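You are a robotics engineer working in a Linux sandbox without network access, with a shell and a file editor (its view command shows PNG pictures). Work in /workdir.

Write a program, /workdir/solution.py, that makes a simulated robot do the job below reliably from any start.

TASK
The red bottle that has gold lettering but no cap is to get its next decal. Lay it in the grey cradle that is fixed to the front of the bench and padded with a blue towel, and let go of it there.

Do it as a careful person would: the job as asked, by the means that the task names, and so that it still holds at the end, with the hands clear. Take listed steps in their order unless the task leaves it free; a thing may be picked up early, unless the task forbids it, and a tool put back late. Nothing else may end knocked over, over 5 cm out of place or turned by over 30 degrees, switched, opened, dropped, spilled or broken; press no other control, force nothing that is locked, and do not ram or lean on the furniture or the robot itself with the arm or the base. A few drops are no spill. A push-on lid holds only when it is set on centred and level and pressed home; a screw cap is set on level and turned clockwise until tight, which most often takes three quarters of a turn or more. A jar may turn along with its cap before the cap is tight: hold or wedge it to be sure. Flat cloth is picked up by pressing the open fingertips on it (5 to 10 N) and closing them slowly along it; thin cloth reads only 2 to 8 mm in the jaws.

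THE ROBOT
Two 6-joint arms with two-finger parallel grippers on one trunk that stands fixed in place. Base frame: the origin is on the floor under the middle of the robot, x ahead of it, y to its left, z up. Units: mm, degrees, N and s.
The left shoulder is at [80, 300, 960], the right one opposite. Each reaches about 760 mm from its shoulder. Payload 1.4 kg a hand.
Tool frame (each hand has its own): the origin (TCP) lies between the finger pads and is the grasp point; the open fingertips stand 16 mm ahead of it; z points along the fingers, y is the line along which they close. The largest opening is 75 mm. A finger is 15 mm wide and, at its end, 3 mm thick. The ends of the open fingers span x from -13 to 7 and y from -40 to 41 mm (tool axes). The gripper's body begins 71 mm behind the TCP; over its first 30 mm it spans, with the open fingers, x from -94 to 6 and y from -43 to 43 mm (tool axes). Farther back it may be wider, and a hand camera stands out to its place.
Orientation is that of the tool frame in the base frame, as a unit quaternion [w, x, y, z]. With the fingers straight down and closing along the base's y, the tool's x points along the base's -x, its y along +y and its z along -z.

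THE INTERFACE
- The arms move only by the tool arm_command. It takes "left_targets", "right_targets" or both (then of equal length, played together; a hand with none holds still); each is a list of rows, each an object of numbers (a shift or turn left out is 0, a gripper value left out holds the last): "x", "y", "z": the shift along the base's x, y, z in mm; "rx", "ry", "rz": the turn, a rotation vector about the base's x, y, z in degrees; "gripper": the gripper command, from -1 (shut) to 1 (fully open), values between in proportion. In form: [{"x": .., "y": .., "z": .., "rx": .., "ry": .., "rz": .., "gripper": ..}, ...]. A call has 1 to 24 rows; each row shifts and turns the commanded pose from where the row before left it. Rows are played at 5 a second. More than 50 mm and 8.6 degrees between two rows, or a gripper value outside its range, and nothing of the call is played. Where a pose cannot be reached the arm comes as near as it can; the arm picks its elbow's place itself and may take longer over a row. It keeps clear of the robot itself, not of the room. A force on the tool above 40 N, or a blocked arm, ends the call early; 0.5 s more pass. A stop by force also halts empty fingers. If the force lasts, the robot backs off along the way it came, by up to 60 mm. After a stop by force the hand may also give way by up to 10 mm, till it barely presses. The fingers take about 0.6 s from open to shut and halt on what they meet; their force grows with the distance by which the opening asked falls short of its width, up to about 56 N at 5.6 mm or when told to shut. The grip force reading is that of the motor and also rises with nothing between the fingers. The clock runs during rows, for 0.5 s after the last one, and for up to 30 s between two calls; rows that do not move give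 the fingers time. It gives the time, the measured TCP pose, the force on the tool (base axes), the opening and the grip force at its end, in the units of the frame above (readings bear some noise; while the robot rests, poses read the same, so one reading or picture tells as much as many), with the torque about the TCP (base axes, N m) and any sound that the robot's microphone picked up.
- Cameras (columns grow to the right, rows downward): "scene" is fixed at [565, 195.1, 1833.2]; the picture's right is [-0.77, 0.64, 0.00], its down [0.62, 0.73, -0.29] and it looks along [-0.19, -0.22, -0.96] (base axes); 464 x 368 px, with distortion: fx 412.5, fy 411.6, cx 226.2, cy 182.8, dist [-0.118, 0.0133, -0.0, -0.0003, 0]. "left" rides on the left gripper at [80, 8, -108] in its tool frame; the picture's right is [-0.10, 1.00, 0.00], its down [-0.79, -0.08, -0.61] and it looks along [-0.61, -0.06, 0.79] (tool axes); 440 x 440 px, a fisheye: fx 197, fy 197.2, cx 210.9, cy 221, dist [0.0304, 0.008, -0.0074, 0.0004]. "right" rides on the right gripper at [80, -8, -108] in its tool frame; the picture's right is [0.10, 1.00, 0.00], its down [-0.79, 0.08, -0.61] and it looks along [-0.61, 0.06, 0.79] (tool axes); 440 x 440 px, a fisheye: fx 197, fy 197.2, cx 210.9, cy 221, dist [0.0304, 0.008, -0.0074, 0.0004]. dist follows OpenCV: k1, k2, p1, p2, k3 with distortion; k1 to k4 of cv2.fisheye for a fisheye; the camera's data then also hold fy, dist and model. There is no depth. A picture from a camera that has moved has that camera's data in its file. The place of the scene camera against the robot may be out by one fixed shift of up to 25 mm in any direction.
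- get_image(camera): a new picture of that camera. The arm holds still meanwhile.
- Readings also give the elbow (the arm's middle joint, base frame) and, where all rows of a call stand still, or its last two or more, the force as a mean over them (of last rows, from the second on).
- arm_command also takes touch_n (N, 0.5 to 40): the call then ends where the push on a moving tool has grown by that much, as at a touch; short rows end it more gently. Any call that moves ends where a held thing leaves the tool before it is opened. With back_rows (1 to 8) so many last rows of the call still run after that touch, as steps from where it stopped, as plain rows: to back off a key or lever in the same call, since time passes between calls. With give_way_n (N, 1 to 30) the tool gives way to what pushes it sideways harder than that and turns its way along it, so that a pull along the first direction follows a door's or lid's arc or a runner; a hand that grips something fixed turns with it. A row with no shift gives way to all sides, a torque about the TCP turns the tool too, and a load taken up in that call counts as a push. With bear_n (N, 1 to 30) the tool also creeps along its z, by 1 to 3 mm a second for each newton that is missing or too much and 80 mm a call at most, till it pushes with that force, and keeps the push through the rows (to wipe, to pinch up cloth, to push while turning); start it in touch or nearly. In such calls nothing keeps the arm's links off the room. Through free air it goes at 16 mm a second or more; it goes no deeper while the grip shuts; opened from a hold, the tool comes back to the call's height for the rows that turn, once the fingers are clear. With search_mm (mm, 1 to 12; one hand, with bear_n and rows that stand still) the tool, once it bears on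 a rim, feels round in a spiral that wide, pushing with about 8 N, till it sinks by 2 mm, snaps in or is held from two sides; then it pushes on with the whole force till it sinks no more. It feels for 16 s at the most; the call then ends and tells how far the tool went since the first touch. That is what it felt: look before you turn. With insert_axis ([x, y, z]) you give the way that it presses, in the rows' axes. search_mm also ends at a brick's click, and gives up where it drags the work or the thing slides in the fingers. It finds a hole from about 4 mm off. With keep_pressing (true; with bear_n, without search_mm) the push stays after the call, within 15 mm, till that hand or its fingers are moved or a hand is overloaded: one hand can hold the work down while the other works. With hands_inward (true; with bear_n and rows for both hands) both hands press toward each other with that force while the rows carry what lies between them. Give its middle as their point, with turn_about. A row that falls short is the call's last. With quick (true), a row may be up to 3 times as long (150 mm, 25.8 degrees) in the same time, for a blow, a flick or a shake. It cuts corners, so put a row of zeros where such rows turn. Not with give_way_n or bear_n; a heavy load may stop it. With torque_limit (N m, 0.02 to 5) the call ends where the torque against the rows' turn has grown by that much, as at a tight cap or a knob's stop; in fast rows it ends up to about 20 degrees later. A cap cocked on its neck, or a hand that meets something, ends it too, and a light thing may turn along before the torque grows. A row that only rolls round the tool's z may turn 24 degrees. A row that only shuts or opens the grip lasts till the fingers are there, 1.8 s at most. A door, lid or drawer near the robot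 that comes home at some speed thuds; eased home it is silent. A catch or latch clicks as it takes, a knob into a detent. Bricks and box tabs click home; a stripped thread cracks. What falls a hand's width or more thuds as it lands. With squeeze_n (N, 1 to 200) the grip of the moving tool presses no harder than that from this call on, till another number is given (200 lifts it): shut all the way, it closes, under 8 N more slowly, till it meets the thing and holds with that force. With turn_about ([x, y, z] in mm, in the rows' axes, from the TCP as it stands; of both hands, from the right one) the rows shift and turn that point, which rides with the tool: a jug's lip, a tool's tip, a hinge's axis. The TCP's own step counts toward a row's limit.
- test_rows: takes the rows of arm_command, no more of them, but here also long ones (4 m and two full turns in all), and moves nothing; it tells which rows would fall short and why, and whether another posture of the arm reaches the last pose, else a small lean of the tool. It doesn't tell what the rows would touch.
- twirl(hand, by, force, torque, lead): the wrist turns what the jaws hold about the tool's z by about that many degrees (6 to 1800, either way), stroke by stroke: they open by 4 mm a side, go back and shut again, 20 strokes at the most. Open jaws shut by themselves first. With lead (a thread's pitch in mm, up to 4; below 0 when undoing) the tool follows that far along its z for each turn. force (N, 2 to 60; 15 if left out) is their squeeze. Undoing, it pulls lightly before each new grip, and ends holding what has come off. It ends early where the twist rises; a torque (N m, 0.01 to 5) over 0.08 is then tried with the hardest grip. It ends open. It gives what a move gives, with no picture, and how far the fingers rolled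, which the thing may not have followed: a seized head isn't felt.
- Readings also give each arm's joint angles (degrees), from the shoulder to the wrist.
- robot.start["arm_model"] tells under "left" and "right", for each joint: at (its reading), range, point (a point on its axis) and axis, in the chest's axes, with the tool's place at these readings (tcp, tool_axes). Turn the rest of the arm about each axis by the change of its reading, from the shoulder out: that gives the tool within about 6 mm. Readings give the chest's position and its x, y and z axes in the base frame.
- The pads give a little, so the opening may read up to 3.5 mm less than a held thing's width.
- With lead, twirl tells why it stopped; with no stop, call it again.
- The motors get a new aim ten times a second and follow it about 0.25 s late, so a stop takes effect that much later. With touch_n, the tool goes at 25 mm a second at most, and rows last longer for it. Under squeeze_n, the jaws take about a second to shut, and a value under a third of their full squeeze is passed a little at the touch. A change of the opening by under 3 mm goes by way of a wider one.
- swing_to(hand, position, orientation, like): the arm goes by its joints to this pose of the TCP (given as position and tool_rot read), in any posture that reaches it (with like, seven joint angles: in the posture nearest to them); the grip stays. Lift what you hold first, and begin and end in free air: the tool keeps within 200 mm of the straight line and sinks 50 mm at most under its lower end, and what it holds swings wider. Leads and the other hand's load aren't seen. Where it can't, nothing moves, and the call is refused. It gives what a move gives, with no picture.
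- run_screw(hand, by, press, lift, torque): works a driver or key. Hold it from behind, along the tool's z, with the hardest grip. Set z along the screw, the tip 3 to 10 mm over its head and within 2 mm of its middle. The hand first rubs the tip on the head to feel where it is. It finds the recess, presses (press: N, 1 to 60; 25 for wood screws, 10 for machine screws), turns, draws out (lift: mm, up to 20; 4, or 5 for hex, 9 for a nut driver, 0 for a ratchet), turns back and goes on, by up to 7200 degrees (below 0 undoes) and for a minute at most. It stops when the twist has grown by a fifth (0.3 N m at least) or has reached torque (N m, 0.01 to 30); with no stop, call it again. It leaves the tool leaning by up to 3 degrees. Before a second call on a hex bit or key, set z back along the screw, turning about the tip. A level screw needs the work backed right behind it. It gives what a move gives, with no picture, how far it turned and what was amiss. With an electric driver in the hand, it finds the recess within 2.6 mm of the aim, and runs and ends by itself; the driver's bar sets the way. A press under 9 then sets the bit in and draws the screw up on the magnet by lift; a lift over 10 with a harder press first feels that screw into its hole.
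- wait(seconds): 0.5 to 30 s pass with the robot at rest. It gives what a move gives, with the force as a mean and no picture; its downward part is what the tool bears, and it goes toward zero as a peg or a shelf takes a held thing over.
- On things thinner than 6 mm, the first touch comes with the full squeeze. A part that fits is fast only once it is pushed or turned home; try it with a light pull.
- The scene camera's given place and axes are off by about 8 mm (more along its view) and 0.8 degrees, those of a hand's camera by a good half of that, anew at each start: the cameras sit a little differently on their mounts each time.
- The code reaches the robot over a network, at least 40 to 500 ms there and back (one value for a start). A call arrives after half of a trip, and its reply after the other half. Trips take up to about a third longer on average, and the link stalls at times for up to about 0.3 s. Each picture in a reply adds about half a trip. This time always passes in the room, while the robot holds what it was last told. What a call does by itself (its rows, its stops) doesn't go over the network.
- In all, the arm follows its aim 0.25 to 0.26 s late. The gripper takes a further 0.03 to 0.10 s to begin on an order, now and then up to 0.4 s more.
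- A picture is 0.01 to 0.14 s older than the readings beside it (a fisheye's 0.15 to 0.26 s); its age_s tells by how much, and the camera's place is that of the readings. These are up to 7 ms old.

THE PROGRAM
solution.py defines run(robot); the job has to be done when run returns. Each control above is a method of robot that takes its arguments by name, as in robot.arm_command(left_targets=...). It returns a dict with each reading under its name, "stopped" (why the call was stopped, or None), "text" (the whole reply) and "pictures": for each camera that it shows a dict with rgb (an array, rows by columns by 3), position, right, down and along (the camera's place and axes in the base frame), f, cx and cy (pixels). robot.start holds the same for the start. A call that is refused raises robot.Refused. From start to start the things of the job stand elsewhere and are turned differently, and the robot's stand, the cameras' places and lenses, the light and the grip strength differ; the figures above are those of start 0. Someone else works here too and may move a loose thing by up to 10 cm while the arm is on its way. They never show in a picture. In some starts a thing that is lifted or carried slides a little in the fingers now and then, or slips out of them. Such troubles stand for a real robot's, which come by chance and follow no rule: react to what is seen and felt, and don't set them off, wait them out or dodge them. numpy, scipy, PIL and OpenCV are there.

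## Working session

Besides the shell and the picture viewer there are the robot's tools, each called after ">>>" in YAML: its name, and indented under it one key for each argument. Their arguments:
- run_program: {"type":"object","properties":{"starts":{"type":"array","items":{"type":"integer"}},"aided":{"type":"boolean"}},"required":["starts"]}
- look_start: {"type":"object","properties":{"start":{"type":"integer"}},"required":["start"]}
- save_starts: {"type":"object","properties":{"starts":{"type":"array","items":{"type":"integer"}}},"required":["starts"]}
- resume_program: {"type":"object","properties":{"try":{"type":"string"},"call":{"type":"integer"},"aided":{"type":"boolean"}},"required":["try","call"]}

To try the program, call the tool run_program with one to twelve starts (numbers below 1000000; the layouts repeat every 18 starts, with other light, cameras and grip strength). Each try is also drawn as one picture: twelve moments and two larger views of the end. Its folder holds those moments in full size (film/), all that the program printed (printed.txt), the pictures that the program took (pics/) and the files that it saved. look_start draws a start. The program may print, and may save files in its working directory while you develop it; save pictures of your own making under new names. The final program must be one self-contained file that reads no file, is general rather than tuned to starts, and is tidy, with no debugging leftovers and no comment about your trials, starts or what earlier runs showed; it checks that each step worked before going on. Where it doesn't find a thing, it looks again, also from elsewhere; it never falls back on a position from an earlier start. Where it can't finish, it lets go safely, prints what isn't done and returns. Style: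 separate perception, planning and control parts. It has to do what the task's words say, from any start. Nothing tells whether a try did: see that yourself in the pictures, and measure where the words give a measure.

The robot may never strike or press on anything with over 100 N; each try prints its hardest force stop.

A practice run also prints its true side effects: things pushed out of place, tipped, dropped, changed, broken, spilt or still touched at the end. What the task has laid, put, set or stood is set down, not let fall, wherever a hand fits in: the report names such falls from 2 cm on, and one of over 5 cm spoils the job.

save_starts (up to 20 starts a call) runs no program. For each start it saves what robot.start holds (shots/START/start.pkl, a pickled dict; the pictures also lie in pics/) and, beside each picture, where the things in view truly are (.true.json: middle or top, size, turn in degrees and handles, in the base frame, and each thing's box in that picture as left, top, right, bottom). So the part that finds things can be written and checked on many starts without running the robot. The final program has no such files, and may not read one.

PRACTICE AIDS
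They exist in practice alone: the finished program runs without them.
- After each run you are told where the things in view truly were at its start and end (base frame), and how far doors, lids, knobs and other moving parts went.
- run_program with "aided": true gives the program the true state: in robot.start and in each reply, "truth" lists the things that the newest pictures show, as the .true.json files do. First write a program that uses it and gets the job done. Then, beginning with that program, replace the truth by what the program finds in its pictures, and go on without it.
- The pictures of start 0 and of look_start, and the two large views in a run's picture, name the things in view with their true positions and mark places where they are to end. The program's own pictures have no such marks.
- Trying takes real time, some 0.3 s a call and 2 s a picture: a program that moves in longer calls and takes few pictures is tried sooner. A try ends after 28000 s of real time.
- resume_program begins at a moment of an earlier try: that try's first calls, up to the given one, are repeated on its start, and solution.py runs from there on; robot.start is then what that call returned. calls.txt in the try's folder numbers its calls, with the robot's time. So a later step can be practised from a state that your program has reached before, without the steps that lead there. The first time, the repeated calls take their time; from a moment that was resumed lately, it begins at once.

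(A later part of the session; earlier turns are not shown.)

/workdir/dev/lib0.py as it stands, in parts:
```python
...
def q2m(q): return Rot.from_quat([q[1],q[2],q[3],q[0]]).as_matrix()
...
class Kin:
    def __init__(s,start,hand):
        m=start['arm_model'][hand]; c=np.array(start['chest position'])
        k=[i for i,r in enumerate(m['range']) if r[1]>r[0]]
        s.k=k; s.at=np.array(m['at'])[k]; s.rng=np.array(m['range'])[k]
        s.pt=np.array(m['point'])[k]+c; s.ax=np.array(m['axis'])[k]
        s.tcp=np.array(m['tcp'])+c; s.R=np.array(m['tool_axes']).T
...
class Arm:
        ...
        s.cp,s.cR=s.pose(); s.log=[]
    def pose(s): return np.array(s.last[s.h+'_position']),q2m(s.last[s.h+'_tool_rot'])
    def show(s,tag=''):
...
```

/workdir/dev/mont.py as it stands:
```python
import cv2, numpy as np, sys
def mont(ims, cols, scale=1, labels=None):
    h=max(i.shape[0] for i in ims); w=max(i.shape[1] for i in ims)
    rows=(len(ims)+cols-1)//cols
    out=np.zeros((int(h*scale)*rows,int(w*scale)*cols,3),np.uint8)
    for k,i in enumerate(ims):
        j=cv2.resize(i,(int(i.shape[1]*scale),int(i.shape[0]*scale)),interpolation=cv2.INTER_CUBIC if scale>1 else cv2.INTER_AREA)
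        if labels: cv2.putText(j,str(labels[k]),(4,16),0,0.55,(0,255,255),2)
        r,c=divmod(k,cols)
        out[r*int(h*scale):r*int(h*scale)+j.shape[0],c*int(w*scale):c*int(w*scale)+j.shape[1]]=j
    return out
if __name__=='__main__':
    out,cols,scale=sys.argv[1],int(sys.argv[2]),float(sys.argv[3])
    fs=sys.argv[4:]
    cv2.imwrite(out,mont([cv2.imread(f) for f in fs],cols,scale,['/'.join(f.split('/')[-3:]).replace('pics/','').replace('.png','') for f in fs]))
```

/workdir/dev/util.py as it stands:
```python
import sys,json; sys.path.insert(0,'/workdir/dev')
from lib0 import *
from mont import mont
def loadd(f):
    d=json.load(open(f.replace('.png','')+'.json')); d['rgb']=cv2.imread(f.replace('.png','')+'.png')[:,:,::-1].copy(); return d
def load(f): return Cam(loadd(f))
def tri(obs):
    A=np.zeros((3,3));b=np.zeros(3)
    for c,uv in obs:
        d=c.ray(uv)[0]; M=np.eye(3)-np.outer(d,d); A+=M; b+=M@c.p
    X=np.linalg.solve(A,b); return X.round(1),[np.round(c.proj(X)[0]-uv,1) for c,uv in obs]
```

View /workdir/dev/m1.png

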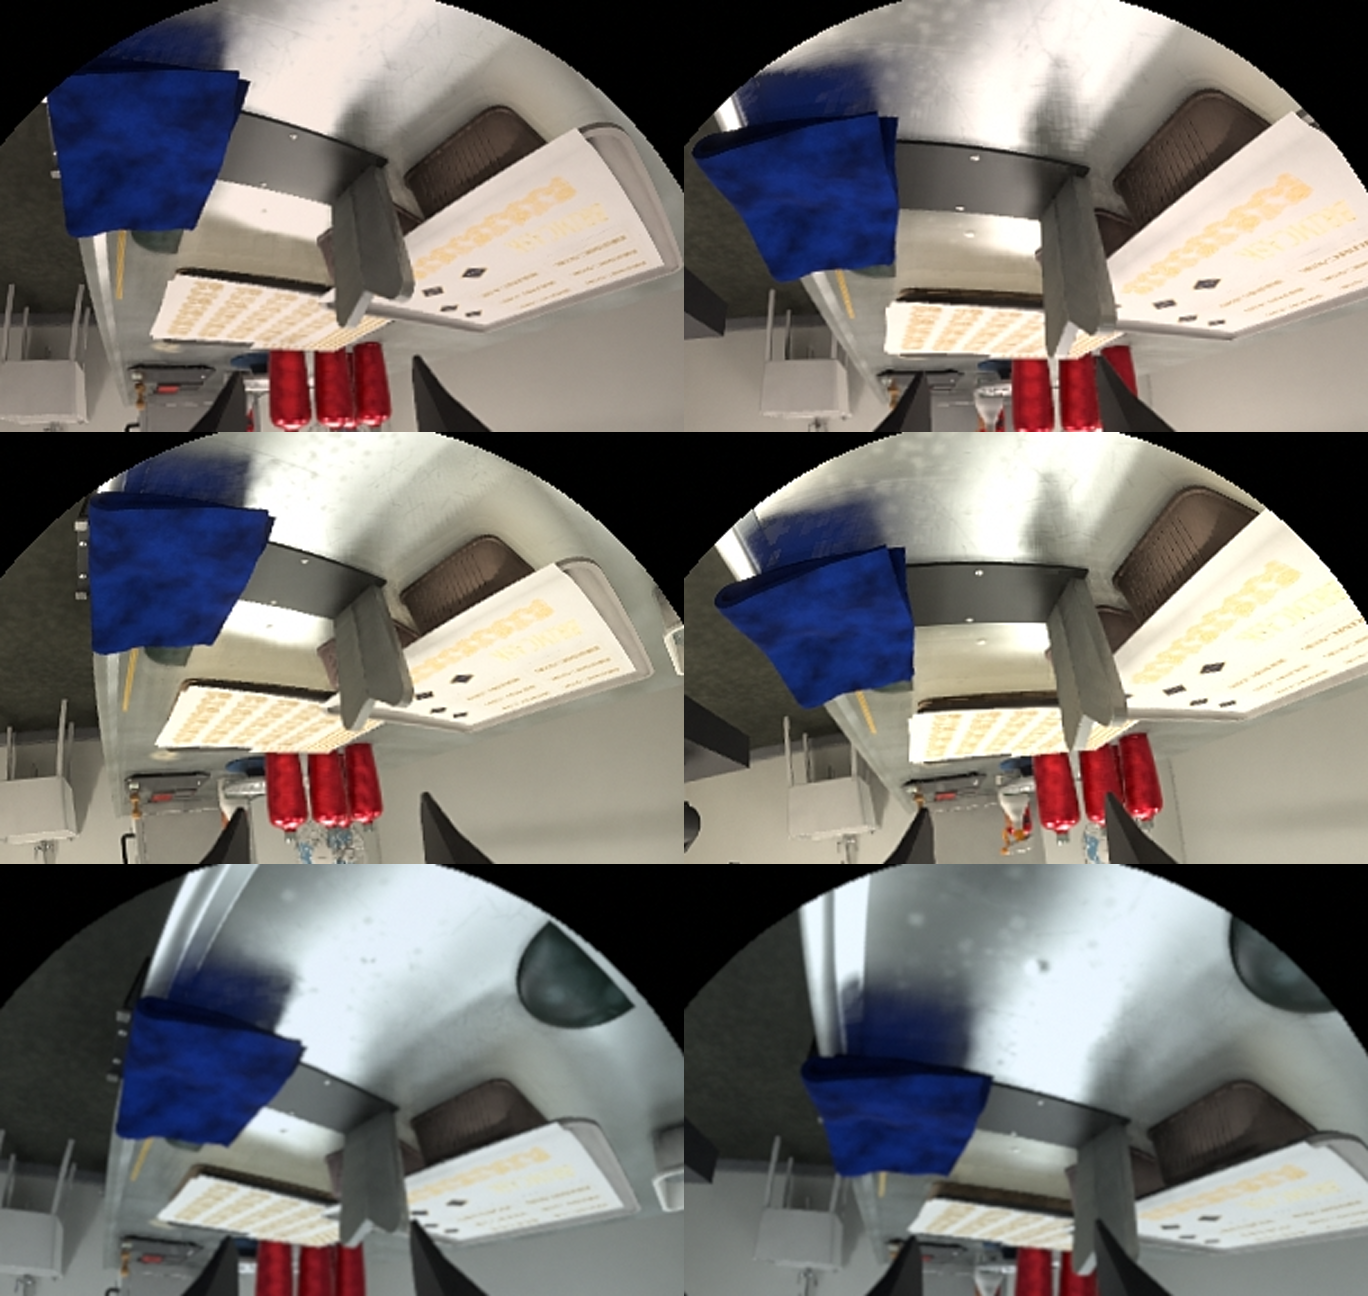

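```bash
cd /workdir; mkdir -p src; cat > src/a_geometry.py <<'E'
"""Lay the lettered red bottle in the cradle: foot on the towel, neck in the notch.

Only the bottle's neck and foot fit between the jaws. The left hand lifts it by the neck and
offers the foot to the right hand, which lays it down while the left camera watches from the
side. The arms' readings are coarse, so each fine move rests on two things seen in one picture.
Units: mm, degrees, N.
"""
from dataclasses import dataclass

import cv2
import numpy as np
from scipy.ndimage import gaussian_filter1d, map_coordinates
from scipy.spatial.transform import Rotation

# ------------------------------------------------------------------------------------------
# Geometry
# ------------------------------------------------------------------------------------------

AHEAD, LEFT, UP = np.eye(3)


def unit(v):
    return v / (np.linalg.norm(v, axis=-1, keepdims=True) + 1e-12)


def turn(vector):
    """The rotation matrix of a rotation vector."""
    return Rotation.from_rotvec(vector, degrees=True).as_matrix()


def turn_vector(matrix):
    return Rotation.from_matrix(matrix).as_rotvec(degrees=True)


def angle_between(a, b):
    return np.degrees(np.arctan2(np.linalg.norm(np.cross(a, b)), a @ b))


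def turn_onto(a, b):
    """The least rotation that takes direction a to direction b."""
    return turn(unit(np.cross(a, b)) * angle_between(a, b))


def heading(v):
    return np.degrees(np.arctan2(v[1], v[0]))


@dataclass
class Pose:
    """A frame: its origin, and its axes as the columns of a matrix."""
    origin: np.ndarray
    axes: np.ndarray

    @property
    def z(self):
        return self.axes[:, 2]

    def __matmul__(self, other):
        return Pose(self.point(other.origin), self.axes @ other.axes)

    def point(self, local):
        return np.asarray(local, float) @ self.axes.T + self.origin

    def local(self, point):
        return (point - self.origin) @ self.axes

    def inverse(self):
        return Pose(-self.origin @ self.axes, self.axes.T)

    def shifted(self, shift):
        return Pose(self.origin + shift, self.axes)

    def turned(self, rotation, about):
        return Pose(about + rotation @ (self.origin - about), rotation @ self.axes)

    def plus(self, step):
        """The pose after a step: a shift and a rotation vector, both in base axes."""
        return Pose(self.origin + step[:3], turn(step[3:]) @ self.axes)

    def step_to(self, other):
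        return np.r_[other.origin - self.origin, turn_vector(other.axes @ self.axes.T)]


E
cat > src/b_vision.py <<'E'
# ------------------------------------------------------------------------------------------
# Perception: cameras, and the fitting of known shapes to edges
# ------------------------------------------------------------------------------------------

class View:
    """One picture with its camera model."""

    FISHEYE_RIM = 1.08  # usable radius of a fisheye picture, in focal lengths

    def __init__(self, picture):
        self.rgb = np.asarray(picture["rgb"], np.float32)
        axes = np.array([picture["right"], picture["down"], picture["along"]], float).T
        self.pose = Pose(np.array(picture["position"], float), turn(turn_vector(axes)))
        self.focal = np.array([picture["f"], picture.get("fy", picture["f"])])
        self.centre = np.array([picture["cx"], picture["cy"]])
        self.fisheye = picture.get("model") == "fisheye"
        k = picture.get("dist", np.zeros(5))
        if self.fisheye:
            self.angles = t = np.linspace(0, 1.6, 800)
            self.radii = t * (1 + k[0] * t**2 + k[1] * t**4 + k[2] * t**6 + k[3] * t**8)
        else:
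            self.angles = np.linspace(0, 0.85, 800)
            t = np.tan(self.angles)
            self.radii = t * (1 + k[0] * t**2 + k[1] * t**4 + k[4] * t**6)

    def project(self, points):
        local = self.pose.local(points)
        angle = np.arctan2(np.linalg.norm(local[..., :2], axis=-1), local[..., 2])
        radius = np.interp(angle, self.angles, self.radii)
        return self.centre + self.focal * unit(local[..., :2]) * radius[..., None]

    def ray(self, pixel):
        flat = (np.asarray(pixel) - self.centre) / self.focal
        angle = np.interp(np.linalg.norm(flat), self.radii, self.angles)
        return self.pose.axes @ np.r_[unit(flat) * np.sin(angle), np.cos(angle)]

    def at_height(self, pixel, height):
        ray = self.ray(pixel)
        return self.pose.origin + ray * (height - self.pose.origin[2]) / ray[2]

    def shows(self, pixels):
        size = np.array(self.rgb.shape[1::-1])
        inside = np.all((pixels > 2) & (pixels < size - 3), axis=-1)
        if self.fisheye:
            inside &= np.linalg.norm((pixels - self.centre) / self.focal, axis=-1) < self.FISHEYE_RIM
        return inside


def sample(image, pixels):
    return map_coordinates(image.astype(np.float32, copy=False), [pixels[..., 1], pixels[..., 0]],
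                           order=1, mode="nearest")


def redness(view):
    red, green, blue = np.moveaxis(view.rgb, 2, 0)
    return (red - (green + blue) / 2) / 100


def darkness(view):
    return -np.sqrt(view.rgb.mean(axis=2)) / 5


def red_mask(view):
    red, green, blue = np.moveaxis(view.rgb, 2, 0)
    return (red > 1.9 * green + 12) & (red > 1.5 * blue + 8)


def blue_mask(view):
    red, green, blue = np.moveaxis(view.rgb, 2, 0)
    return (blue > 2.2 * red + 8) & (blue > 1.5 * green + 4)


def gold_mask(view):
    red, green, blue = np.moveaxis(view.rgb, 2, 0)
    return (green > 0.5 * red) & (green < 0.95 * red) & (green > 1.25 * blue + 8)


class Polylines:
    """A dark thing's edges. Seen from the camera, the thing lies to the left of each line."""

    shade = staticmethod(darkness)

    def __init__(self, lines, spacing):
        points, tangents = [], []
        for line in map(np.array, lines):
            for start, end in zip(line, line[1:]):
                count = max(1, round(np.linalg.norm(end - start) / spacing))
                points += [start + (end - start) * (i + 0.5) / count for i in range(count)]
                tangents += [end - start] * count
        self.points, self.tangents = np.array(points), np.array(tangents)
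        self.middle = self.points.mean(axis=0)

    def outline(self, eye):
        """Edge points and their outward normals, all in the shape's own frame."""
        return self.points, unit(np.cross(self.points - eye, self.tangents))


class RedSolid:
    """A red solid of revolution about z, given by rows of height and radius."""

    shade = staticmethod(redness)

    def __init__(self, profile, spacing):
        self.profile = np.array(profile, float)
        self.middle = UP * self.profile[-1, 0] / 2
        pieces = np.diff(self.profile, axis=0)
        self.slopes = np.r_[-np.pi / 2, np.arctan2(-pieces[:, 1], pieces[:, 0])]
        flank = []
        for start, piece, slope in zip(self.profile, pieces, self.slopes[1:]):
            count = max(1, round(np.linalg.norm(piece) / spacing))
            flank += [np.r_[start + piece * (i + 0.5) / count, slope] for i in range(count)]
        self.flank = np.array(flank)

    def outline(self, eye):
        """Silhouette points and their outward normals, all in the shape's own frame."""
        distance = np.hypot(eye[0], eye[1]) + 1e-6
        height, radius, slope = self.flank.T
        cosine = (radius + np.tan(slope) * (height - eye[2])) / distance
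        rows = [np.c_[self.flank, np.arccos(np.clip(cosine, -1, 1))][np.abs(cosine) < 1]]
        around = np.radians(np.arange(4, 180, 8))
        for (height, radius), below, above in zip(self.profile, self.slopes, self.slopes[1:]):
            slope = np.arctan((distance * np.cos(around) - radius) / (height - eye[2] + 1e-6))
            rim = np.c_[np.tile([height, radius], (len(around), 1)), slope, around]
            rows.append(rim[(slope > below) & (slope < above)])
        rows = np.vstack(rows)
        height, radius, slope, around = np.vstack([rows, rows * [1, 1, 1, -1]]).T[..., None]
        around = around + np.arctan2(eye[1], eye[0])
        outward = np.cos(around) * AHEAD + np.sin(around) * LEFT
        return height * UP + radius * outward, np.cos(slope) * outward + np.sin(slope) * UP


@dataclass
class Fit:
    pose: Pose
    support: float  # the share of the outline in view that lies on edges of the picture


class ShapeFinder:
    """Fits one shape to one picture. A spread is a guess's uncertainty: (mm, degrees)."""

    LEAST_EDGE = 0.03

    def __init__(self, view, shape, hidden=None):
        self.view, self.shape, self.hidden = view, shape, hidden
        self.image = shape.shade(view)

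    def outline(self, pose):
        """The outline in view: points, their pixels and their outward normals in the picture."""
        points, normals = self.shape.outline(pose.local(self.view.pose.origin))
        pixels = self.view.project(pose.point(points))
        outward = unit(self.view.project(pose.point(points + 0.2 * normals)) - pixels)
        seen = self.view.shows(pixels)
        if self.hidden is not None:
            seen &= sample(self.hidden, pixels) < 0.5
        return pose.point(points)[seen], pixels[seen], outward[seen]

    def edges(self, pixels, outward, reach):
        """How far along each normal the strongest edge lies, and whether there is one."""
        along = np.arange(-reach - 2, reach + 2.1, 0.5)
        values = sample(self.image, pixels[:, None] + along[:, None] * outward[:, None])
        drop = -2 * gaussian_filter1d(values, 1.5, axis=1, order=1)
        rows, best = np.arange(len(drop)), np.argmax(drop[:, 3:-3], axis=1) + 3
        before, peak, after = (drop[rows, best + i] for i in (-1, 0, 1))
        fine = np.clip(0.25 * (before - after) / (before - 2 * peak + after - 1e-9), -0.5, 0.5)
        return along[best] + fine, peak > self.LEAST_EDGE

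    def refine(self, guess, spread, start=None, reaches=(8, 6, 4, 3, 2, 2)):
        """Robust least squares on the distances to the edges, with the guess as a prior."""
        pose = start or guess
        prior = np.repeat(spread, 3) ** -2.0
        for reach in reaches:
            points, pixels, outward = self.outline(pose)
            if len(points) < 20:
                return Fit(pose, 0.0)
            miss, found = self.edges(pixels, outward, reach)
            middle = pose.point(self.shape.middle)
            motions = [*np.eye(3), *(np.cross(np.radians(axis), points - middle) for axis in np.eye(3))]
            slopes = np.column_stack([
                10 * np.sum((self.view.project(points + 0.1 * motion) - pixels) * outward, axis=1)
                for motion in motions])
            to_guess = np.r_[guess.point(self.shape.middle) - middle, pose.step_to(guess)[3:]]
            step = np.zeros(6)
            for scale in reach * np.array([1, 0.6, 0.4, 0.3, 0.2, 0.2]):
                weights = found / (1 + ((slopes @ step - miss) / scale) ** 2) ** 2 / (reach / 2) ** 2
                step = np.linalg.solve(slopes.T * weights @ slopes + np.diag(prior),
                                       slopes.T @ (weights * miss) + prior * to_guess)
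            pose = pose.turned(turn(step[3:]), middle).shifted(step[:3])
        return Fit(pose, float(np.mean(found & (np.abs(slopes @ step - miss) < 0.8))))

    def search(self, guess, spread, window, starts=None):
        """Slide outlines of likely poses over the picture by up to window pixels; refine the best."""
        if starts is None:
            middle = guess.point(self.shape.middle)
            steps = np.random.default_rng(0).normal(size=(120, 6)) * np.repeat(spread, 3)
            starts = [guess] + [guess.turned(turn(s[3:]), middle).shifted(s[:3]) for s in steps]
        down, right = np.gradient(cv2.GaussianBlur(self.image, (0, 0), 1.2))
        evidence = []
        for angle in np.arange(16) * np.pi / 8:
            drop = -right * np.cos(angle) - down * np.sin(angle)
            across = right * np.sin(angle) - down * np.cos(angle)
            edge = np.maximum(drop - np.abs(across), 0)
            evidence.append(np.pad(edge / (edge + 2 * self.LEAST_EDGE), window))
        slid = sorted((self._slide(pose, evidence, window) for pose in starts), key=lambda f: -f.support)
        return max((self.refine(guess, spread, fit.pose, (5, 4, 3, 2, 2)) for fit in slid[:10]),
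                   key=lambda fit: fit.support)

    def _slide(self, pose, evidence, window):
        _, pixels, outward = self.outline(pose)
        if len(pixels) < 20:
            return Fit(pose, 0.0)
        size = 2 * window + 1
        score = np.zeros((size, size), np.float32)
        sectors = np.rint(np.arctan2(outward[:, 1], outward[:, 0]) * 8 / np.pi).astype(int)
        for (column, row), sector in zip(np.rint(pixels).astype(int), sectors):
            score += evidence[sector][row:row + size, column:column + size]
        shift = np.array(cv2.minMaxLoc(score)[3]) - window
        middle = pixels.mean(axis=0)
        swing = turn_onto(self.view.ray(middle), self.view.ray(middle + shift))
        return Fit(pose.turned(swing, self.view.pose.origin), score.max() / len(pixels))


E
cat > dev/cradle_ba.py <<'E'
import sys,glob,json,pickle; sys.path.insert(0,'dev')
from util import loadd,mont
from scipy.optimize import least_squares
exec(open('src/a_geometry.py').read()+open('src/b_vision.py').read())
np.set_printoptions(suppress=True,linewidth=150)
def cr(s): return np.array([t for t in json.load(open(f'shots/{s%18}/pics/000_scene.true.json'))['things'] if t['name']=='bottle cradle'][0]['top'])-[0,0,32]
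def mk(p,like=None):
    x0,x1,w,zv,ye,ze,zt,zs,bw,bt,bx=p
    L=[[(bx,bw,0),(-10,bw,0)],[(0,-bw,bt),(x0,-bw,bt)],[(x0,-w,6),(x0,-w,zs),(x0,-w+4,zt),(x0,-ye,ze),(x0,0,zv),(x0,ye,ze),(x0,w-4,zt)],[(x1,w-4,zt),(x1,w,zs),(x1,w,10)]]
    return Polylines([l[::-1] for l in L][:] if 0 else L,4)
def draw(v,sh,pose,crop=None,k=3):
    im=cv2.resize(v.rgb[:,:,::-1].astype(np.uint8),None,fx=k,fy=k,interpolation=cv2.INTER_CUBIC)
    _,px,n=ShapeFinder(v,sh).outline(pose)
    for p,q in zip(px,n): a=tuple(np.rint((p+.5)*k-.5).astype(int)); cv2.line(im,a,tuple(np.rint((p+q*1.2+.5)*k-.5).astype(int)),(0,255,0))
    if crop:
        c=((px.max(0)+px.min(0))/2*k) if len(px) else (300,300); im=cv2.getRectSubPix(im,(int(crop[0]*k),int(crop[1]*k)),tuple(map(float,c)))
    return im
if __name__=='__main__':
  # screw spacing and place from the scene camera
  out=[]
  for s in range(18):
    v=View(loadd(f'shots/{s}/pics/000_scene')); g=v.rgb.mean(2); C=cr(s)
    m=blue_mask(v); n,l,st,ce=cv2.connectedComponentsWithStats(m.astype(np.uint8)); off=v.at_height(ce[1+np.argmax(st[1:,4])],920)-(C+[-70,9,40])
    th=cv2.morphologyEx(g,cv2.MORPH_TOPHAT,np.ones((5,5))); P=[]
    for y in(-27.5,27.5):
        c=np.rint(v.project(C+off+[35,y,4])).astype(int); W=th[c[1]-2:c[1]+3,c[0]-2:c[0]+3]; c=c+np.array(cv2.minMaxLoc(W)[3])-2
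        W=th[c[1]-1:c[1]+2,c[0]-1:c[0]+2]; P.append(v.at_height(c+np.array([(W.sum(0)@[-1,0,1]),(W.sum(1)@[-1,0,1])])/W.sum(),884))
    out.append(np.r_[np.linalg.norm(P[1]-P[0]),((P[0]+P[1])/2-C-off)[:2],off[:2]])
  print(np.median(out,0).round(1),np.abs(out).max(0).round(1))
  V=[]
  for s in (3,4,9,13,10,7):
    l=pickle.load(open(f'runs/005_start{s}/log_left.pkl','rb')); V+=[(View(l[k][2]['pictures']['left']),cr(s)) for k in (1,2)]
  V+=[(View(loadd('runs/002_start0/pics/'+n+'_left')),cr(0)) for n in ('014','017','020')]
  p=np.array([98,108,37,97,26,114,113,105,37.5,3,112.]); sh=mk(p)
  F=[ShapeFinder(v,sh).search(Pose(c,np.eye(3)),(22,4),50) for v,c in V]
  for f,(v,c) in zip(F,V): print(round(f.support,2),Pose(c,np.eye(3)).step_to(f.pose).round(1))
  pickle.dump((V,F),open('dev/cr.pkl','wb'))
  cv2.imwrite('dev/m1.png',mont([draw(v,sh,f.pose,(150,140),2.5) for f,(v,c) in list(zip(F,V))[::2]],4,1))
E
time python3 dev/cradle_ba.py
```

```text
[55.  26.8 -1.6  0.8  6.3] [57.  41.   4.7 33.9 25.8]
0.64 [  1.3 -14.5   9.4   3.1   1.7   0.3]
0.7 [  5.2 -13.3  25.7   2.4  -0.1  -0.4]
0.65 [ 6.4 -5.   3.   4.4  1.6 -2.1]
0.76 [ 1.4 -6.   4.8  3.4  0.2 -1.2]
0.62 [-7.   8.1 -6.5  5.7  4.7 -1.5]
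0.74 [-7.5 -5.7 -9.   2.9  1.2  2.3]
0.67 [ 3.7 -7.7 22.6  4.7 -2.4 -3. ]
0.59 [ 24.4 -18.1  52.9   1.6  -6.9  -4.3]
0.65 [ 1.7 -2.6  5.   4.6  1.3  2. ]
0.71 [-4.7 -0.6  3.5  4.9  0.7  1.6]
0.69 [31.8 -4.5  1.2  6.9 -5.4 -1.9]
0.79 [ 35.4 -10.8  18.4   4.5  -9.9  -1.7]
0.57 [  4.8 -10.3  15.6   5.   -3.8  -1.9]
0.54 [ -5.8 -21.    5.6  -4.7  -3.9  -1.5]
0.65 [ 5.2 -2.4 16.2  4.1 -4.2 -3. ]
real	0m4.930s
user	0m4.567s
sys	0m0.349s
```

View /workdir/dev/m1.png

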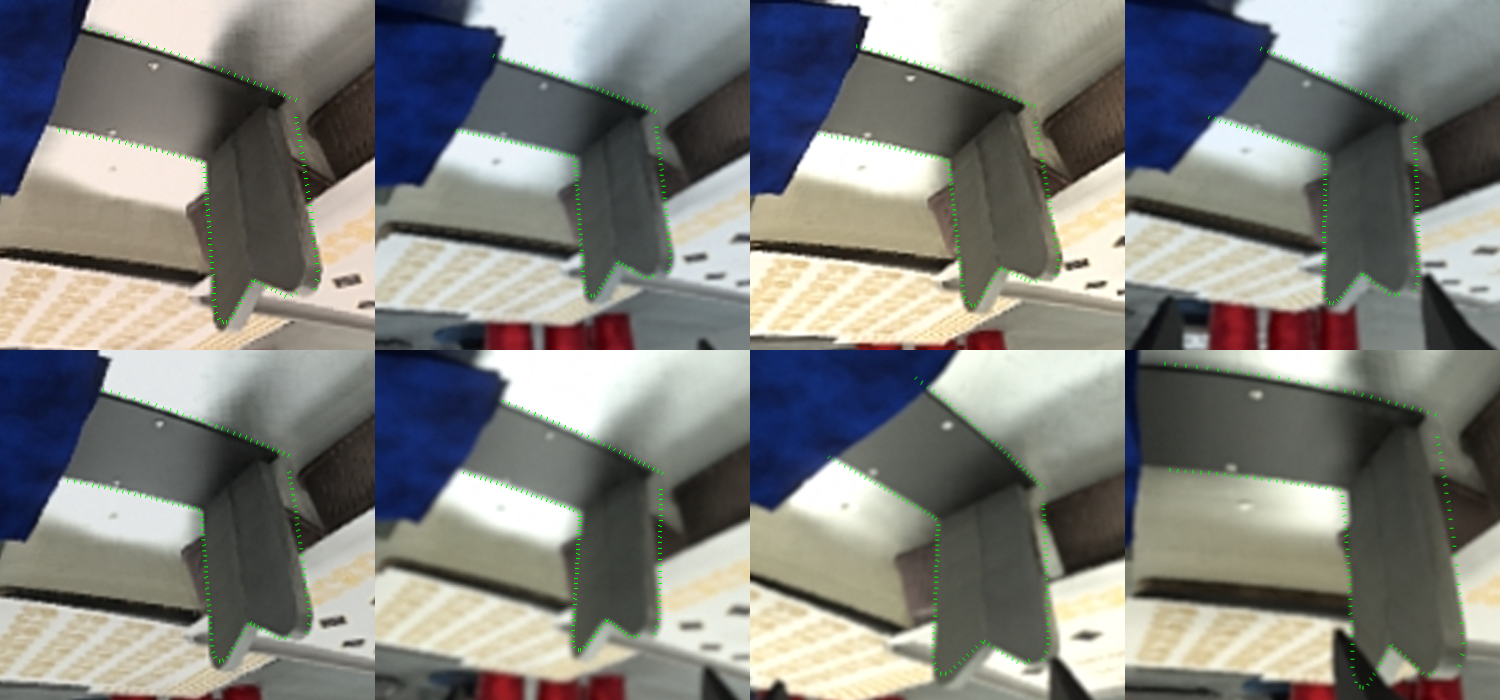

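```bash
cd /workdir; cat > dev/cradle_ba2.py <<'E'
import sys; sys.path.insert(0,'dev')
from cradle_ba import *
V,F=pickle.load(open('dev/cr.pkl','rb')); P=[f.pose for f in F]
for n in ('028','030','032','035'): V.append((View(loadd('runs/002_start0/pics/'+n+'_right')),cr(0))); P.append(Pose(cr(0)+[3,-2,0],np.eye(3)))
names='xf xt th wf w zv ye ze yt zt zs bw bt bx sx'.split()
def segs(p,front):
    xf,xt,th,wf,w,zv,ye,ze,yt,zt,zs,bw,bt,bx,sx=p
    q=lambda y,z,b=0:(xf+(xt-xf)*z/100+b*th,y,z)
    b=0 if front else 1
    S=[((bx,bw,0 if b else bt),(-10,bw,0 if b else bt),25),((0,-bw,bt),(xf-5,-bw,bt),20),(q(-wf,4),q(-w,zs),25),(q(-w,zs),q(-yt,zt),2),(q(-yt,zt),q(-ye,ze),2),(q(-ye,ze),q(0,zv),8),(q(0,zv),q(ye,ze),8),(q(ye,ze),q(yt,zt),2),(q(yt,zt,b),q(w,zs,b),2),(q(w,zs,b),q(wf,4,b),25),((bx,bw-8,bt),(bx,bw,bt),3)]
    for c in SEALS: S+=[(c[i],c[(i+1)%4],3) for i in range(4)]
    X=np.vstack([np.array(a)+(np.array(b)-a)*((np.arange(n)+.5)/n)[:,None] for a,b,n in S]); T=np.vstack([np.tile(np.array(b)-a,(n,1)) for a,b,n in S])
    return X,T
SEALS=[np.array(c)[::-1]-cr(0) for c in ([[625,-178,936.5],[642,-207,936.5],[671,-190,936.5],[654,-161,936.5]],[[690,-84,936.5],[681,-117,936.5],[714,-126,936.5],[723,-93,936.5]],[[680,-146,936.5],[686,-180,936.5],[720,-174,936.5],[714,-140,936.5]],[[745,-170,936.5],[741,-204,936.5],[775,-208,936.5],[779,-174,936.5]])]
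SEALS=[c[::-1] for c in SEALS]
p=np.array([92,94,10,31,37,96,26,114,33,113,105,37.5,3,108,28.])
P=[Pose(q.point([5,0,0]),q.axes) for q in P]
for reach in (5,4,3,3,2,2,2,2,2):
    M=[]
    for k,((v,c),q) in enumerate(zip(V,P)):
        X,T=segs(p,k>=15); sh=Polylines([[(0,0,0),(1,0,0)]],1); f=ShapeFinder(v,sh)
        N=unit(np.cross(X-q.local(v.pose.origin),T)); px=v.project(q.point(X)); n=unit(v.project(q.point(X+.2*N))-px); t,ok=f.edges(px,n,reach); ok&=v.shows(px)&(sample(cv2.dilate(blue_mask(v).astype(np.uint8),np.ones((5,5))),px)<.5)
        th=cv2.morphologyEx(v.rgb.mean(2),cv2.MORPH_TOPHAT,np.ones((7,7))); S=[]
        for y in(-27.5,27.5):
            c0=np.rint(v.project(q.point([p[-1],y,4]))).astype(int)
            if not v.shows(c0) or c0[1]<8: S.append(None); continue
            W=th[c0[1]-3:c0[1]+4,c0[0]-4:c0[0]+5]; c0=c0+np.array(cv2.minMaxLoc(W)[3])-[4,3]; W=th[c0[1]-1:c0[1]+2,c0[0]-1:c0[0]+2]
            S.append(c0+np.array([(W.sum(0)@[-1,0,1]),(W.sum(1)@[-1,0,1])])/W.sum() if W.max()>25 else None)
        M.append((ok,px+n*t[:,None],n,S))
    def f(z):
        r=[(z[:15]-p)*.1]; X=[segs(z[:15],0)[0],segs(z[:15],1)[0]]
        for k,((v,c),q,s,(ok,T,n,S)) in enumerate(zip(V,P,z[15:].reshape(-1,6),M)):
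            q=q.plus(s); r.append(((v.project(q.point(X[k>=15]))-T)*n).sum(1)[ok]); r.append(Pose(c,np.eye(3)).step_to(q)/[20,20,20,5,5,5]*.3)
            for y,u in zip((-27.5,27.5),S):
                if u is not None: r+= [v.project(q.point([z[14],y,4]))-u]*4
        return np.concatenate(r)
    s=least_squares(f,np.r_[p,np.zeros(6*len(V))],loss='cauchy',f_scale=reach/4,x_scale='jac',max_nfev=12); p=s.x[:15]; P=[q.plus(d) for q,d in zip(P,s.x[15:].reshape(-1,6))]
    print(reach,np.median(abs(s.fun)).round(2),p.round(1))
print(names)
for (v,c),q in zip(V,P): print(Pose(c,np.eye(3)).step_to(q).round(1))
pickle.dump([(q.origin,q.axes) for q in P],open('dev/cr_ref.pkl','wb'))
ims=[]
for k in (0,5,18):
    sh.points,sh.tangents=segs(p,k>=15); ims.append(draw(V[k][0],sh,P[k],(190,180),2.6))
cv2.imwrite('dev/m1.png',mont(ims,3,1))
E
time python3 dev/cradle_ba2.py
```

```text
5 0.41 [ 90.7  92.5   9.7  31.   40.   98.8  25.3 115.6  35.2 115.7 107.1  35.6   2.2 101.9  27.4]
4 0.28 [ 94.5  95.    9.9  30.1  39.3  98.7  26.1 116.   34.9 115.7 107.4  34.5   2.5 106.3  32.1]
3 0.24 [ 97.   97.5  10.1  29.9  39.2  98.9  26.6 116.6  35.  115.8 107.9  34.4   2.3 109.2  34.8]
3 0.24 [ 98.7  99.2  10.2  29.8  39.2  98.7  26.8 116.6  35.2 115.3 107.4  34.4   2.3 110.8  36.5]
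2 0.21 [102.3 103.   10.3  29.3  39.   98.3  27.1 116.2  34.9 114.7 106.9  34.3   2.2 114.5  40.5]
2 0.22 [103.1 103.9  10.3  29.4  39.   98.2  27.2 116.2  34.8 114.7 106.9  34.3   2.1 115.5  41.6]
2 0.22 [102.7 103.4  10.4  29.2  39.   98.2  27.3 116.3  34.7 114.8 107.   34.3   2.1 115.2  41.1]
2 0.21 [103.  103.8  10.4  29.2  38.9  98.2  27.3 116.2  34.7 114.8 106.9  34.4   2.1 115.4  41.4]
2 0.21 [102.5 103.2  10.4  29.2  38.9  98.2  27.3 116.2  34.7 114.8 107.   34.4   2.1 115.   41. ]
['xf', 'xt', 'th', 'wf', 'w', 'zv', 'ye', 'ze', 'yt', 'zt', 'zs', 'bw', 'bt', 'bx', 'sx']
[-11.7 -12.2  11.5  -1.4  -0.1   1.4]
[ -3.  -14.3  24.6  -2.   -2.    1.5]
[-5.5 -3.4  3.8  0.  -0.5 -0.5]
[-7.2 -5.9  4.8 -0.5 -0.5 -0.2]
[-20.8  11.1  -2.9   1.6   3.5  -0.6]
[-18.2   7.3   2.8   0.6   3.3  -0.1]
[-6.6 -9.5 19.3  0.1 -5.1 -0.8]
[ 14.6 -16.6  51.6  -1.6  -9.6  -1.1]
[-12.6  -0.3   7.7   0.4  -0.5   3.2]
[-13.4  -0.1   4.1   0.8  -0.4   2.6]
[18.3 -1.7  2.   2.4 -7.3 -0.6]
[ 27.5 -10.7  17.1   0.7 -10.4  -1. ]
[-15.   -4.3  20.6   0.6  -4.8  -1.8]
[-13.4 -10.3  25.2   0.4  -5.4  -0.9]
[-4.2 -2.2 14.9 -0.4 -6.2 -1.1]
[-8.1  0.7 -2.3  1.  -0.5 -1.2]
[-9.1  1.5 -0.2  1.5 -0.6 -1.3]
[-13.    2.4  -0.9   1.3  -0.2  -2.4]
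[-8.7 -2.2  2.8  1.1  0.4 -0.5]
real	0m42.154s
user	0m52.601s
sys	0m0.137s
```

View /workdir/dev/m1.png

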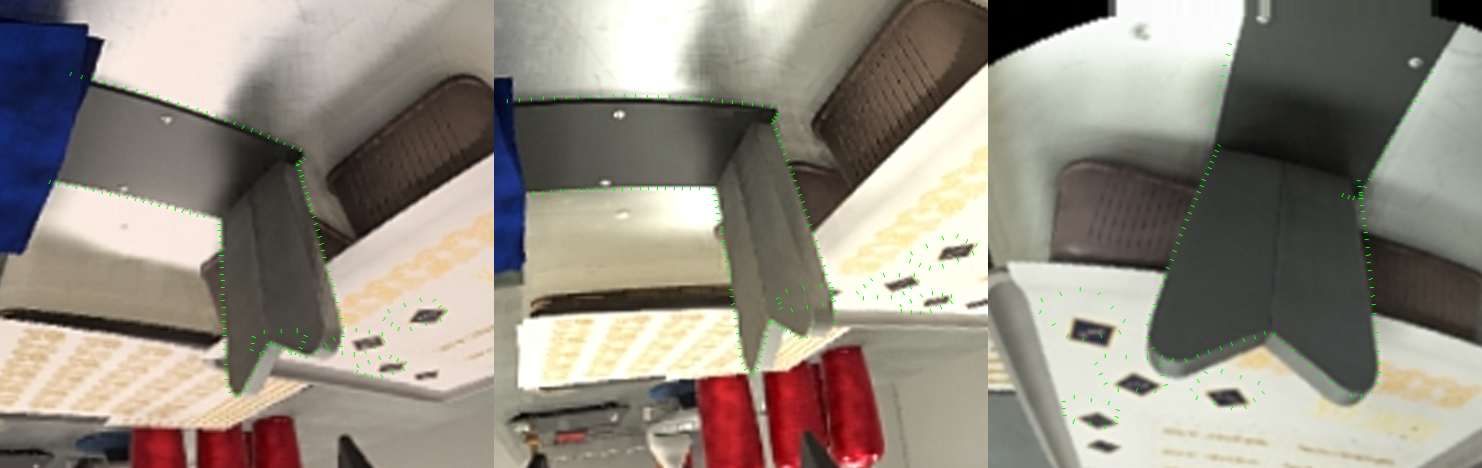

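```bash
cd /workdir; sed -i 's/^SEALS=\[c\[::-1\] for c in SEALS\]/SEALS=[(c.mean(0)+(c-c.mean(0))*.56)[::-1] for c in SEALS]/; s/^p=np.array.*/p=np.array([91,91,10,29.5,39,98,27,116,35,115,107,34.5,2,103,29.])/' dev/cradle_ba2.py; python3 dev/cradle_ba2.py | sed -n '8,10p;24,29p'
cat > dev/finger_ba.py <<'E'
import sys; sys.path.insert(0,'dev')
from cradle_ba import *
from lib0 import q2m
V=[]
def nominal(pic,h):
    s=1 if h=='left' else -1; d=dict(pic); d['position']=[80,8*s,-108]; d['right']=[-.0965*s,.995,0]; d['down']=[-.788,-.076*s,-.611]; d['along']=[-.608,-.0595*s,.7915]; return View(d)
for s in (3,4,9,13,10,7):
    st=pickle.load(open(f'shots/{s}/start.pkl','rb'))
    for h in ('left','right'):
        l=pickle.load(open(f'runs/005_start{s}/log_{h}.pkl','rb')); V.append(nominal(l[0][2]['pictures'][h],h))
        R=q2m(st[h+'_tool_rot']); print((R.T@(st['pictures'][h]['position']-st[h+'_position'])).round(1),end='')
print()
V+=[nominal(loadd('runs/002_start0/pics/004_left'),'left'),nominal(loadd('runs/002_start0/pics/030_right'),'right')]
# inner root, inner knee, tip in, tip out, waist, knee, corner
p0=np.array([[-36,37.5,-42],[-1,37.5,9],[6,37.5,15],[7,40.5,15],[7,47,-11],[11,62,-58],[12,62,-70.]])
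N=[14,3,1,8,14,3]
def segs(p):
    X=[];T=[]
    for s in (1,-1):
        for a,b,n in zip(p*[1,s,1],(p*[1,s,1])[1:],N):
            X.append(a+(b-a)*((np.arange(n)+.5)/n)[:,None]); T.append(np.tile(-s*(b-a),(n,1)))
    return np.vstack(X),np.vstack(T)
sh=Polylines([[(0,0,0),(1,0,0)]],1); sh.points,sh.tangents=segs(p0); sh.middle=np.zeros(3); I=Pose(np.zeros(3),np.eye(3))
P=[ShapeFinder(v,sh).search(I,(3,.4),10).pose for v in V]; p=p0.copy()
for reach in (6,4,3,2,2,2):
    M=[]
    for v,q in zip(V,P):
        sh.points,sh.tangents=segs(p); f=ShapeFinder(v,sh); _,px,n=f.outline(q); t,ok=f.edges(px,n,reach); M.append((ok,px+n*t[:,None],n))
    def f(z):
        X=segs(z[:21].reshape(7,3))[0]; r=[((z[:21].reshape(7,3)-p0)*[.1,.3,.1]).ravel()]
        for v,q,s,(ok,T,n) in zip(V,P,z[21:].reshape(-1,6),M):
            q=q.plus(s); r+=[((v.project(q.point(X))-T)*n).sum(1)[ok],np.tile(I.step_to(q)/[3,3,3,.3,.3,.3]*.2,4)]
        return np.concatenate(r)
    s=least_squares(f,np.r_[p.ravel(),np.zeros(6*len(V))],loss='soft_l1',f_scale=reach/4,x_scale='jac',max_nfev=12); p=s.x[:21].reshape(7,3); P=[q.plus(d) for q,d in zip(P,s.x[21:].reshape(-1,6))]
print(np.median(abs(s.fun)),p.round(1).tolist())
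sh.points,sh.tangents=segs(p)
for v,q in zip(V,P): f=ShapeFinder(v,sh).search(I,(3,.3),10); print(I.step_to(q).round(1),round(f.support,2),I.step_to(f.pose).round(1))
cv2.imwrite('dev/m2.png',mont([draw(V[k],sh,P[k],(300,140),2.4) for k in (0,1)],2,1))
E
python3 dev/finger_ba.py; python3 dev/mont.py dev/m3.png 1 1 dev/m1.png dev/m2.png
```

```text
2 0.21 [ 87.6  87.4  10.4  29.7  39.2  99.8  27.5 118.1  34.9 116.5 108.9  34.4   2.5 100.3  25.2]
2 0.21 [ 87.5  87.3  10.4  29.6  39.2  99.8  27.5 118.1  34.9 116.5 108.9  34.4   2.4 100.2  25.1]
['xf', 'xt', 'th', 'wf', 'w', 'zv', 'ye', 'ze', 'yt', 'zt', 'zs', 'bw', 'bt', 'bx', 'sx']
[ -7.3 -10.9  24.9  -1.4  -2.1  -2.1]
[12.1 -4.3 15.1 -0.6 -5.9 -1.3]
[ 9.2 -0.1 -4.3  1.8 -0.2  0.3]
[ 7.8  0.9 -0.6  1.7 -0.1 -0.7]
[ 5.5  0.  -2.   1.8  0.1 -0.7]
[ 8.4 -2.1  0.2  1.5  0.5 -0. ]
[  79.2    7.4 -108.5][  79.5   -7.2 -107.8][  79.     8.3 -108.5][  79.5   -7.8 -106.8][  79.3    8.5 -108.9][  80.5   -7.8 -108. ][  80.3    7.1 -108.9][  79.2   -8.  -108.1][  80.6    7.7 -108.4][  79.1   -8.4 -108.2][  78.9    7.2 -109. ][  81.6   -7.1 -106.2]
0.10174144579375254 [[-35.0, 37.9, -19.5], [-6.1, 37.0, 14.9], [5.8, 37.5, 15.4], [5.4, 39.5, 14.3], [5.3, 44.0, -11.3], [6.2, 59.2, -50.2], [14.1, 55.1, -65.6]]
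[-3.5  0.   3.9  0.1 -0.  -0. ] 0.98 [-3.3  0.   3.6  0.1  0.  -0. ]
[-5.7 -2.1  3.8 -0.3  0.2  0.3] 0.73 [-5.4 -2.3  2.9 -0.2  0.   0.1]
[-3.2  3.3  4.2  0.  -0.4  0.1] 0.97 [-3.   3.2  3.9 -0.  -0.1  0. ]
[-7.2 -1.4  3.   0.5 -0.2 -0.1] 0.63 [-5.6 -0.8 -0.4 -0.   0.   0. ]
[-3.   2.6 -1.1  0.1  0.2  0. ] 0.97 [-2.9  2.6 -1.2  0.1  0.1 -0. ]
[-1.8 -1.4 -0.5 -0.1 -0.3  0. ] 0.85 [-1.8 -1.5 -0.4 -0.  -0.   0. ]
[-0.8 -2.  -1.3  0.4 -0.  -0. ] 0.97 [-0.8 -2.  -1.3  0.2  0.  -0.1]
[ 3.  -0.5 -2.   0.1  0.1 -0.1] 0.8 [ 2.9 -0.4 -1.8  0.1  0.  -0.1]
[ 3.5 -0.3 -2.   0.   0.2 -0. ] 0.97 [ 3.4 -0.3 -1.8  0.   0.1 -0. ]
[-0.1 -1.1 -1.3  0.4  0.1 -0. ] 0.8 [-0.1 -1.  -1.5  0.2 -0.  -0.1]
[ 1.4  5.6  4.6 -0.2 -0.3  0.1] 0.95 [ 1.6  5.5  4.4 -0.1 -0.1  0. ]
[ 5.6 -3.9  1.4  0.3 -0.1  0.2] 0.81 [ 5.6 -4.   1.6  0.1 -0.  -0. ]
[ 7.   0.3 -7.8 -0.1  0.4  0. ] 0.81 [ 6.6  0.1 -6.9 -0.   0.1  0. ]
[-0.4 -0.8  5.6  0.1  0.4  0.1] 0.95 [-0.4 -0.8  5.1  0.   0.1  0. ]
```

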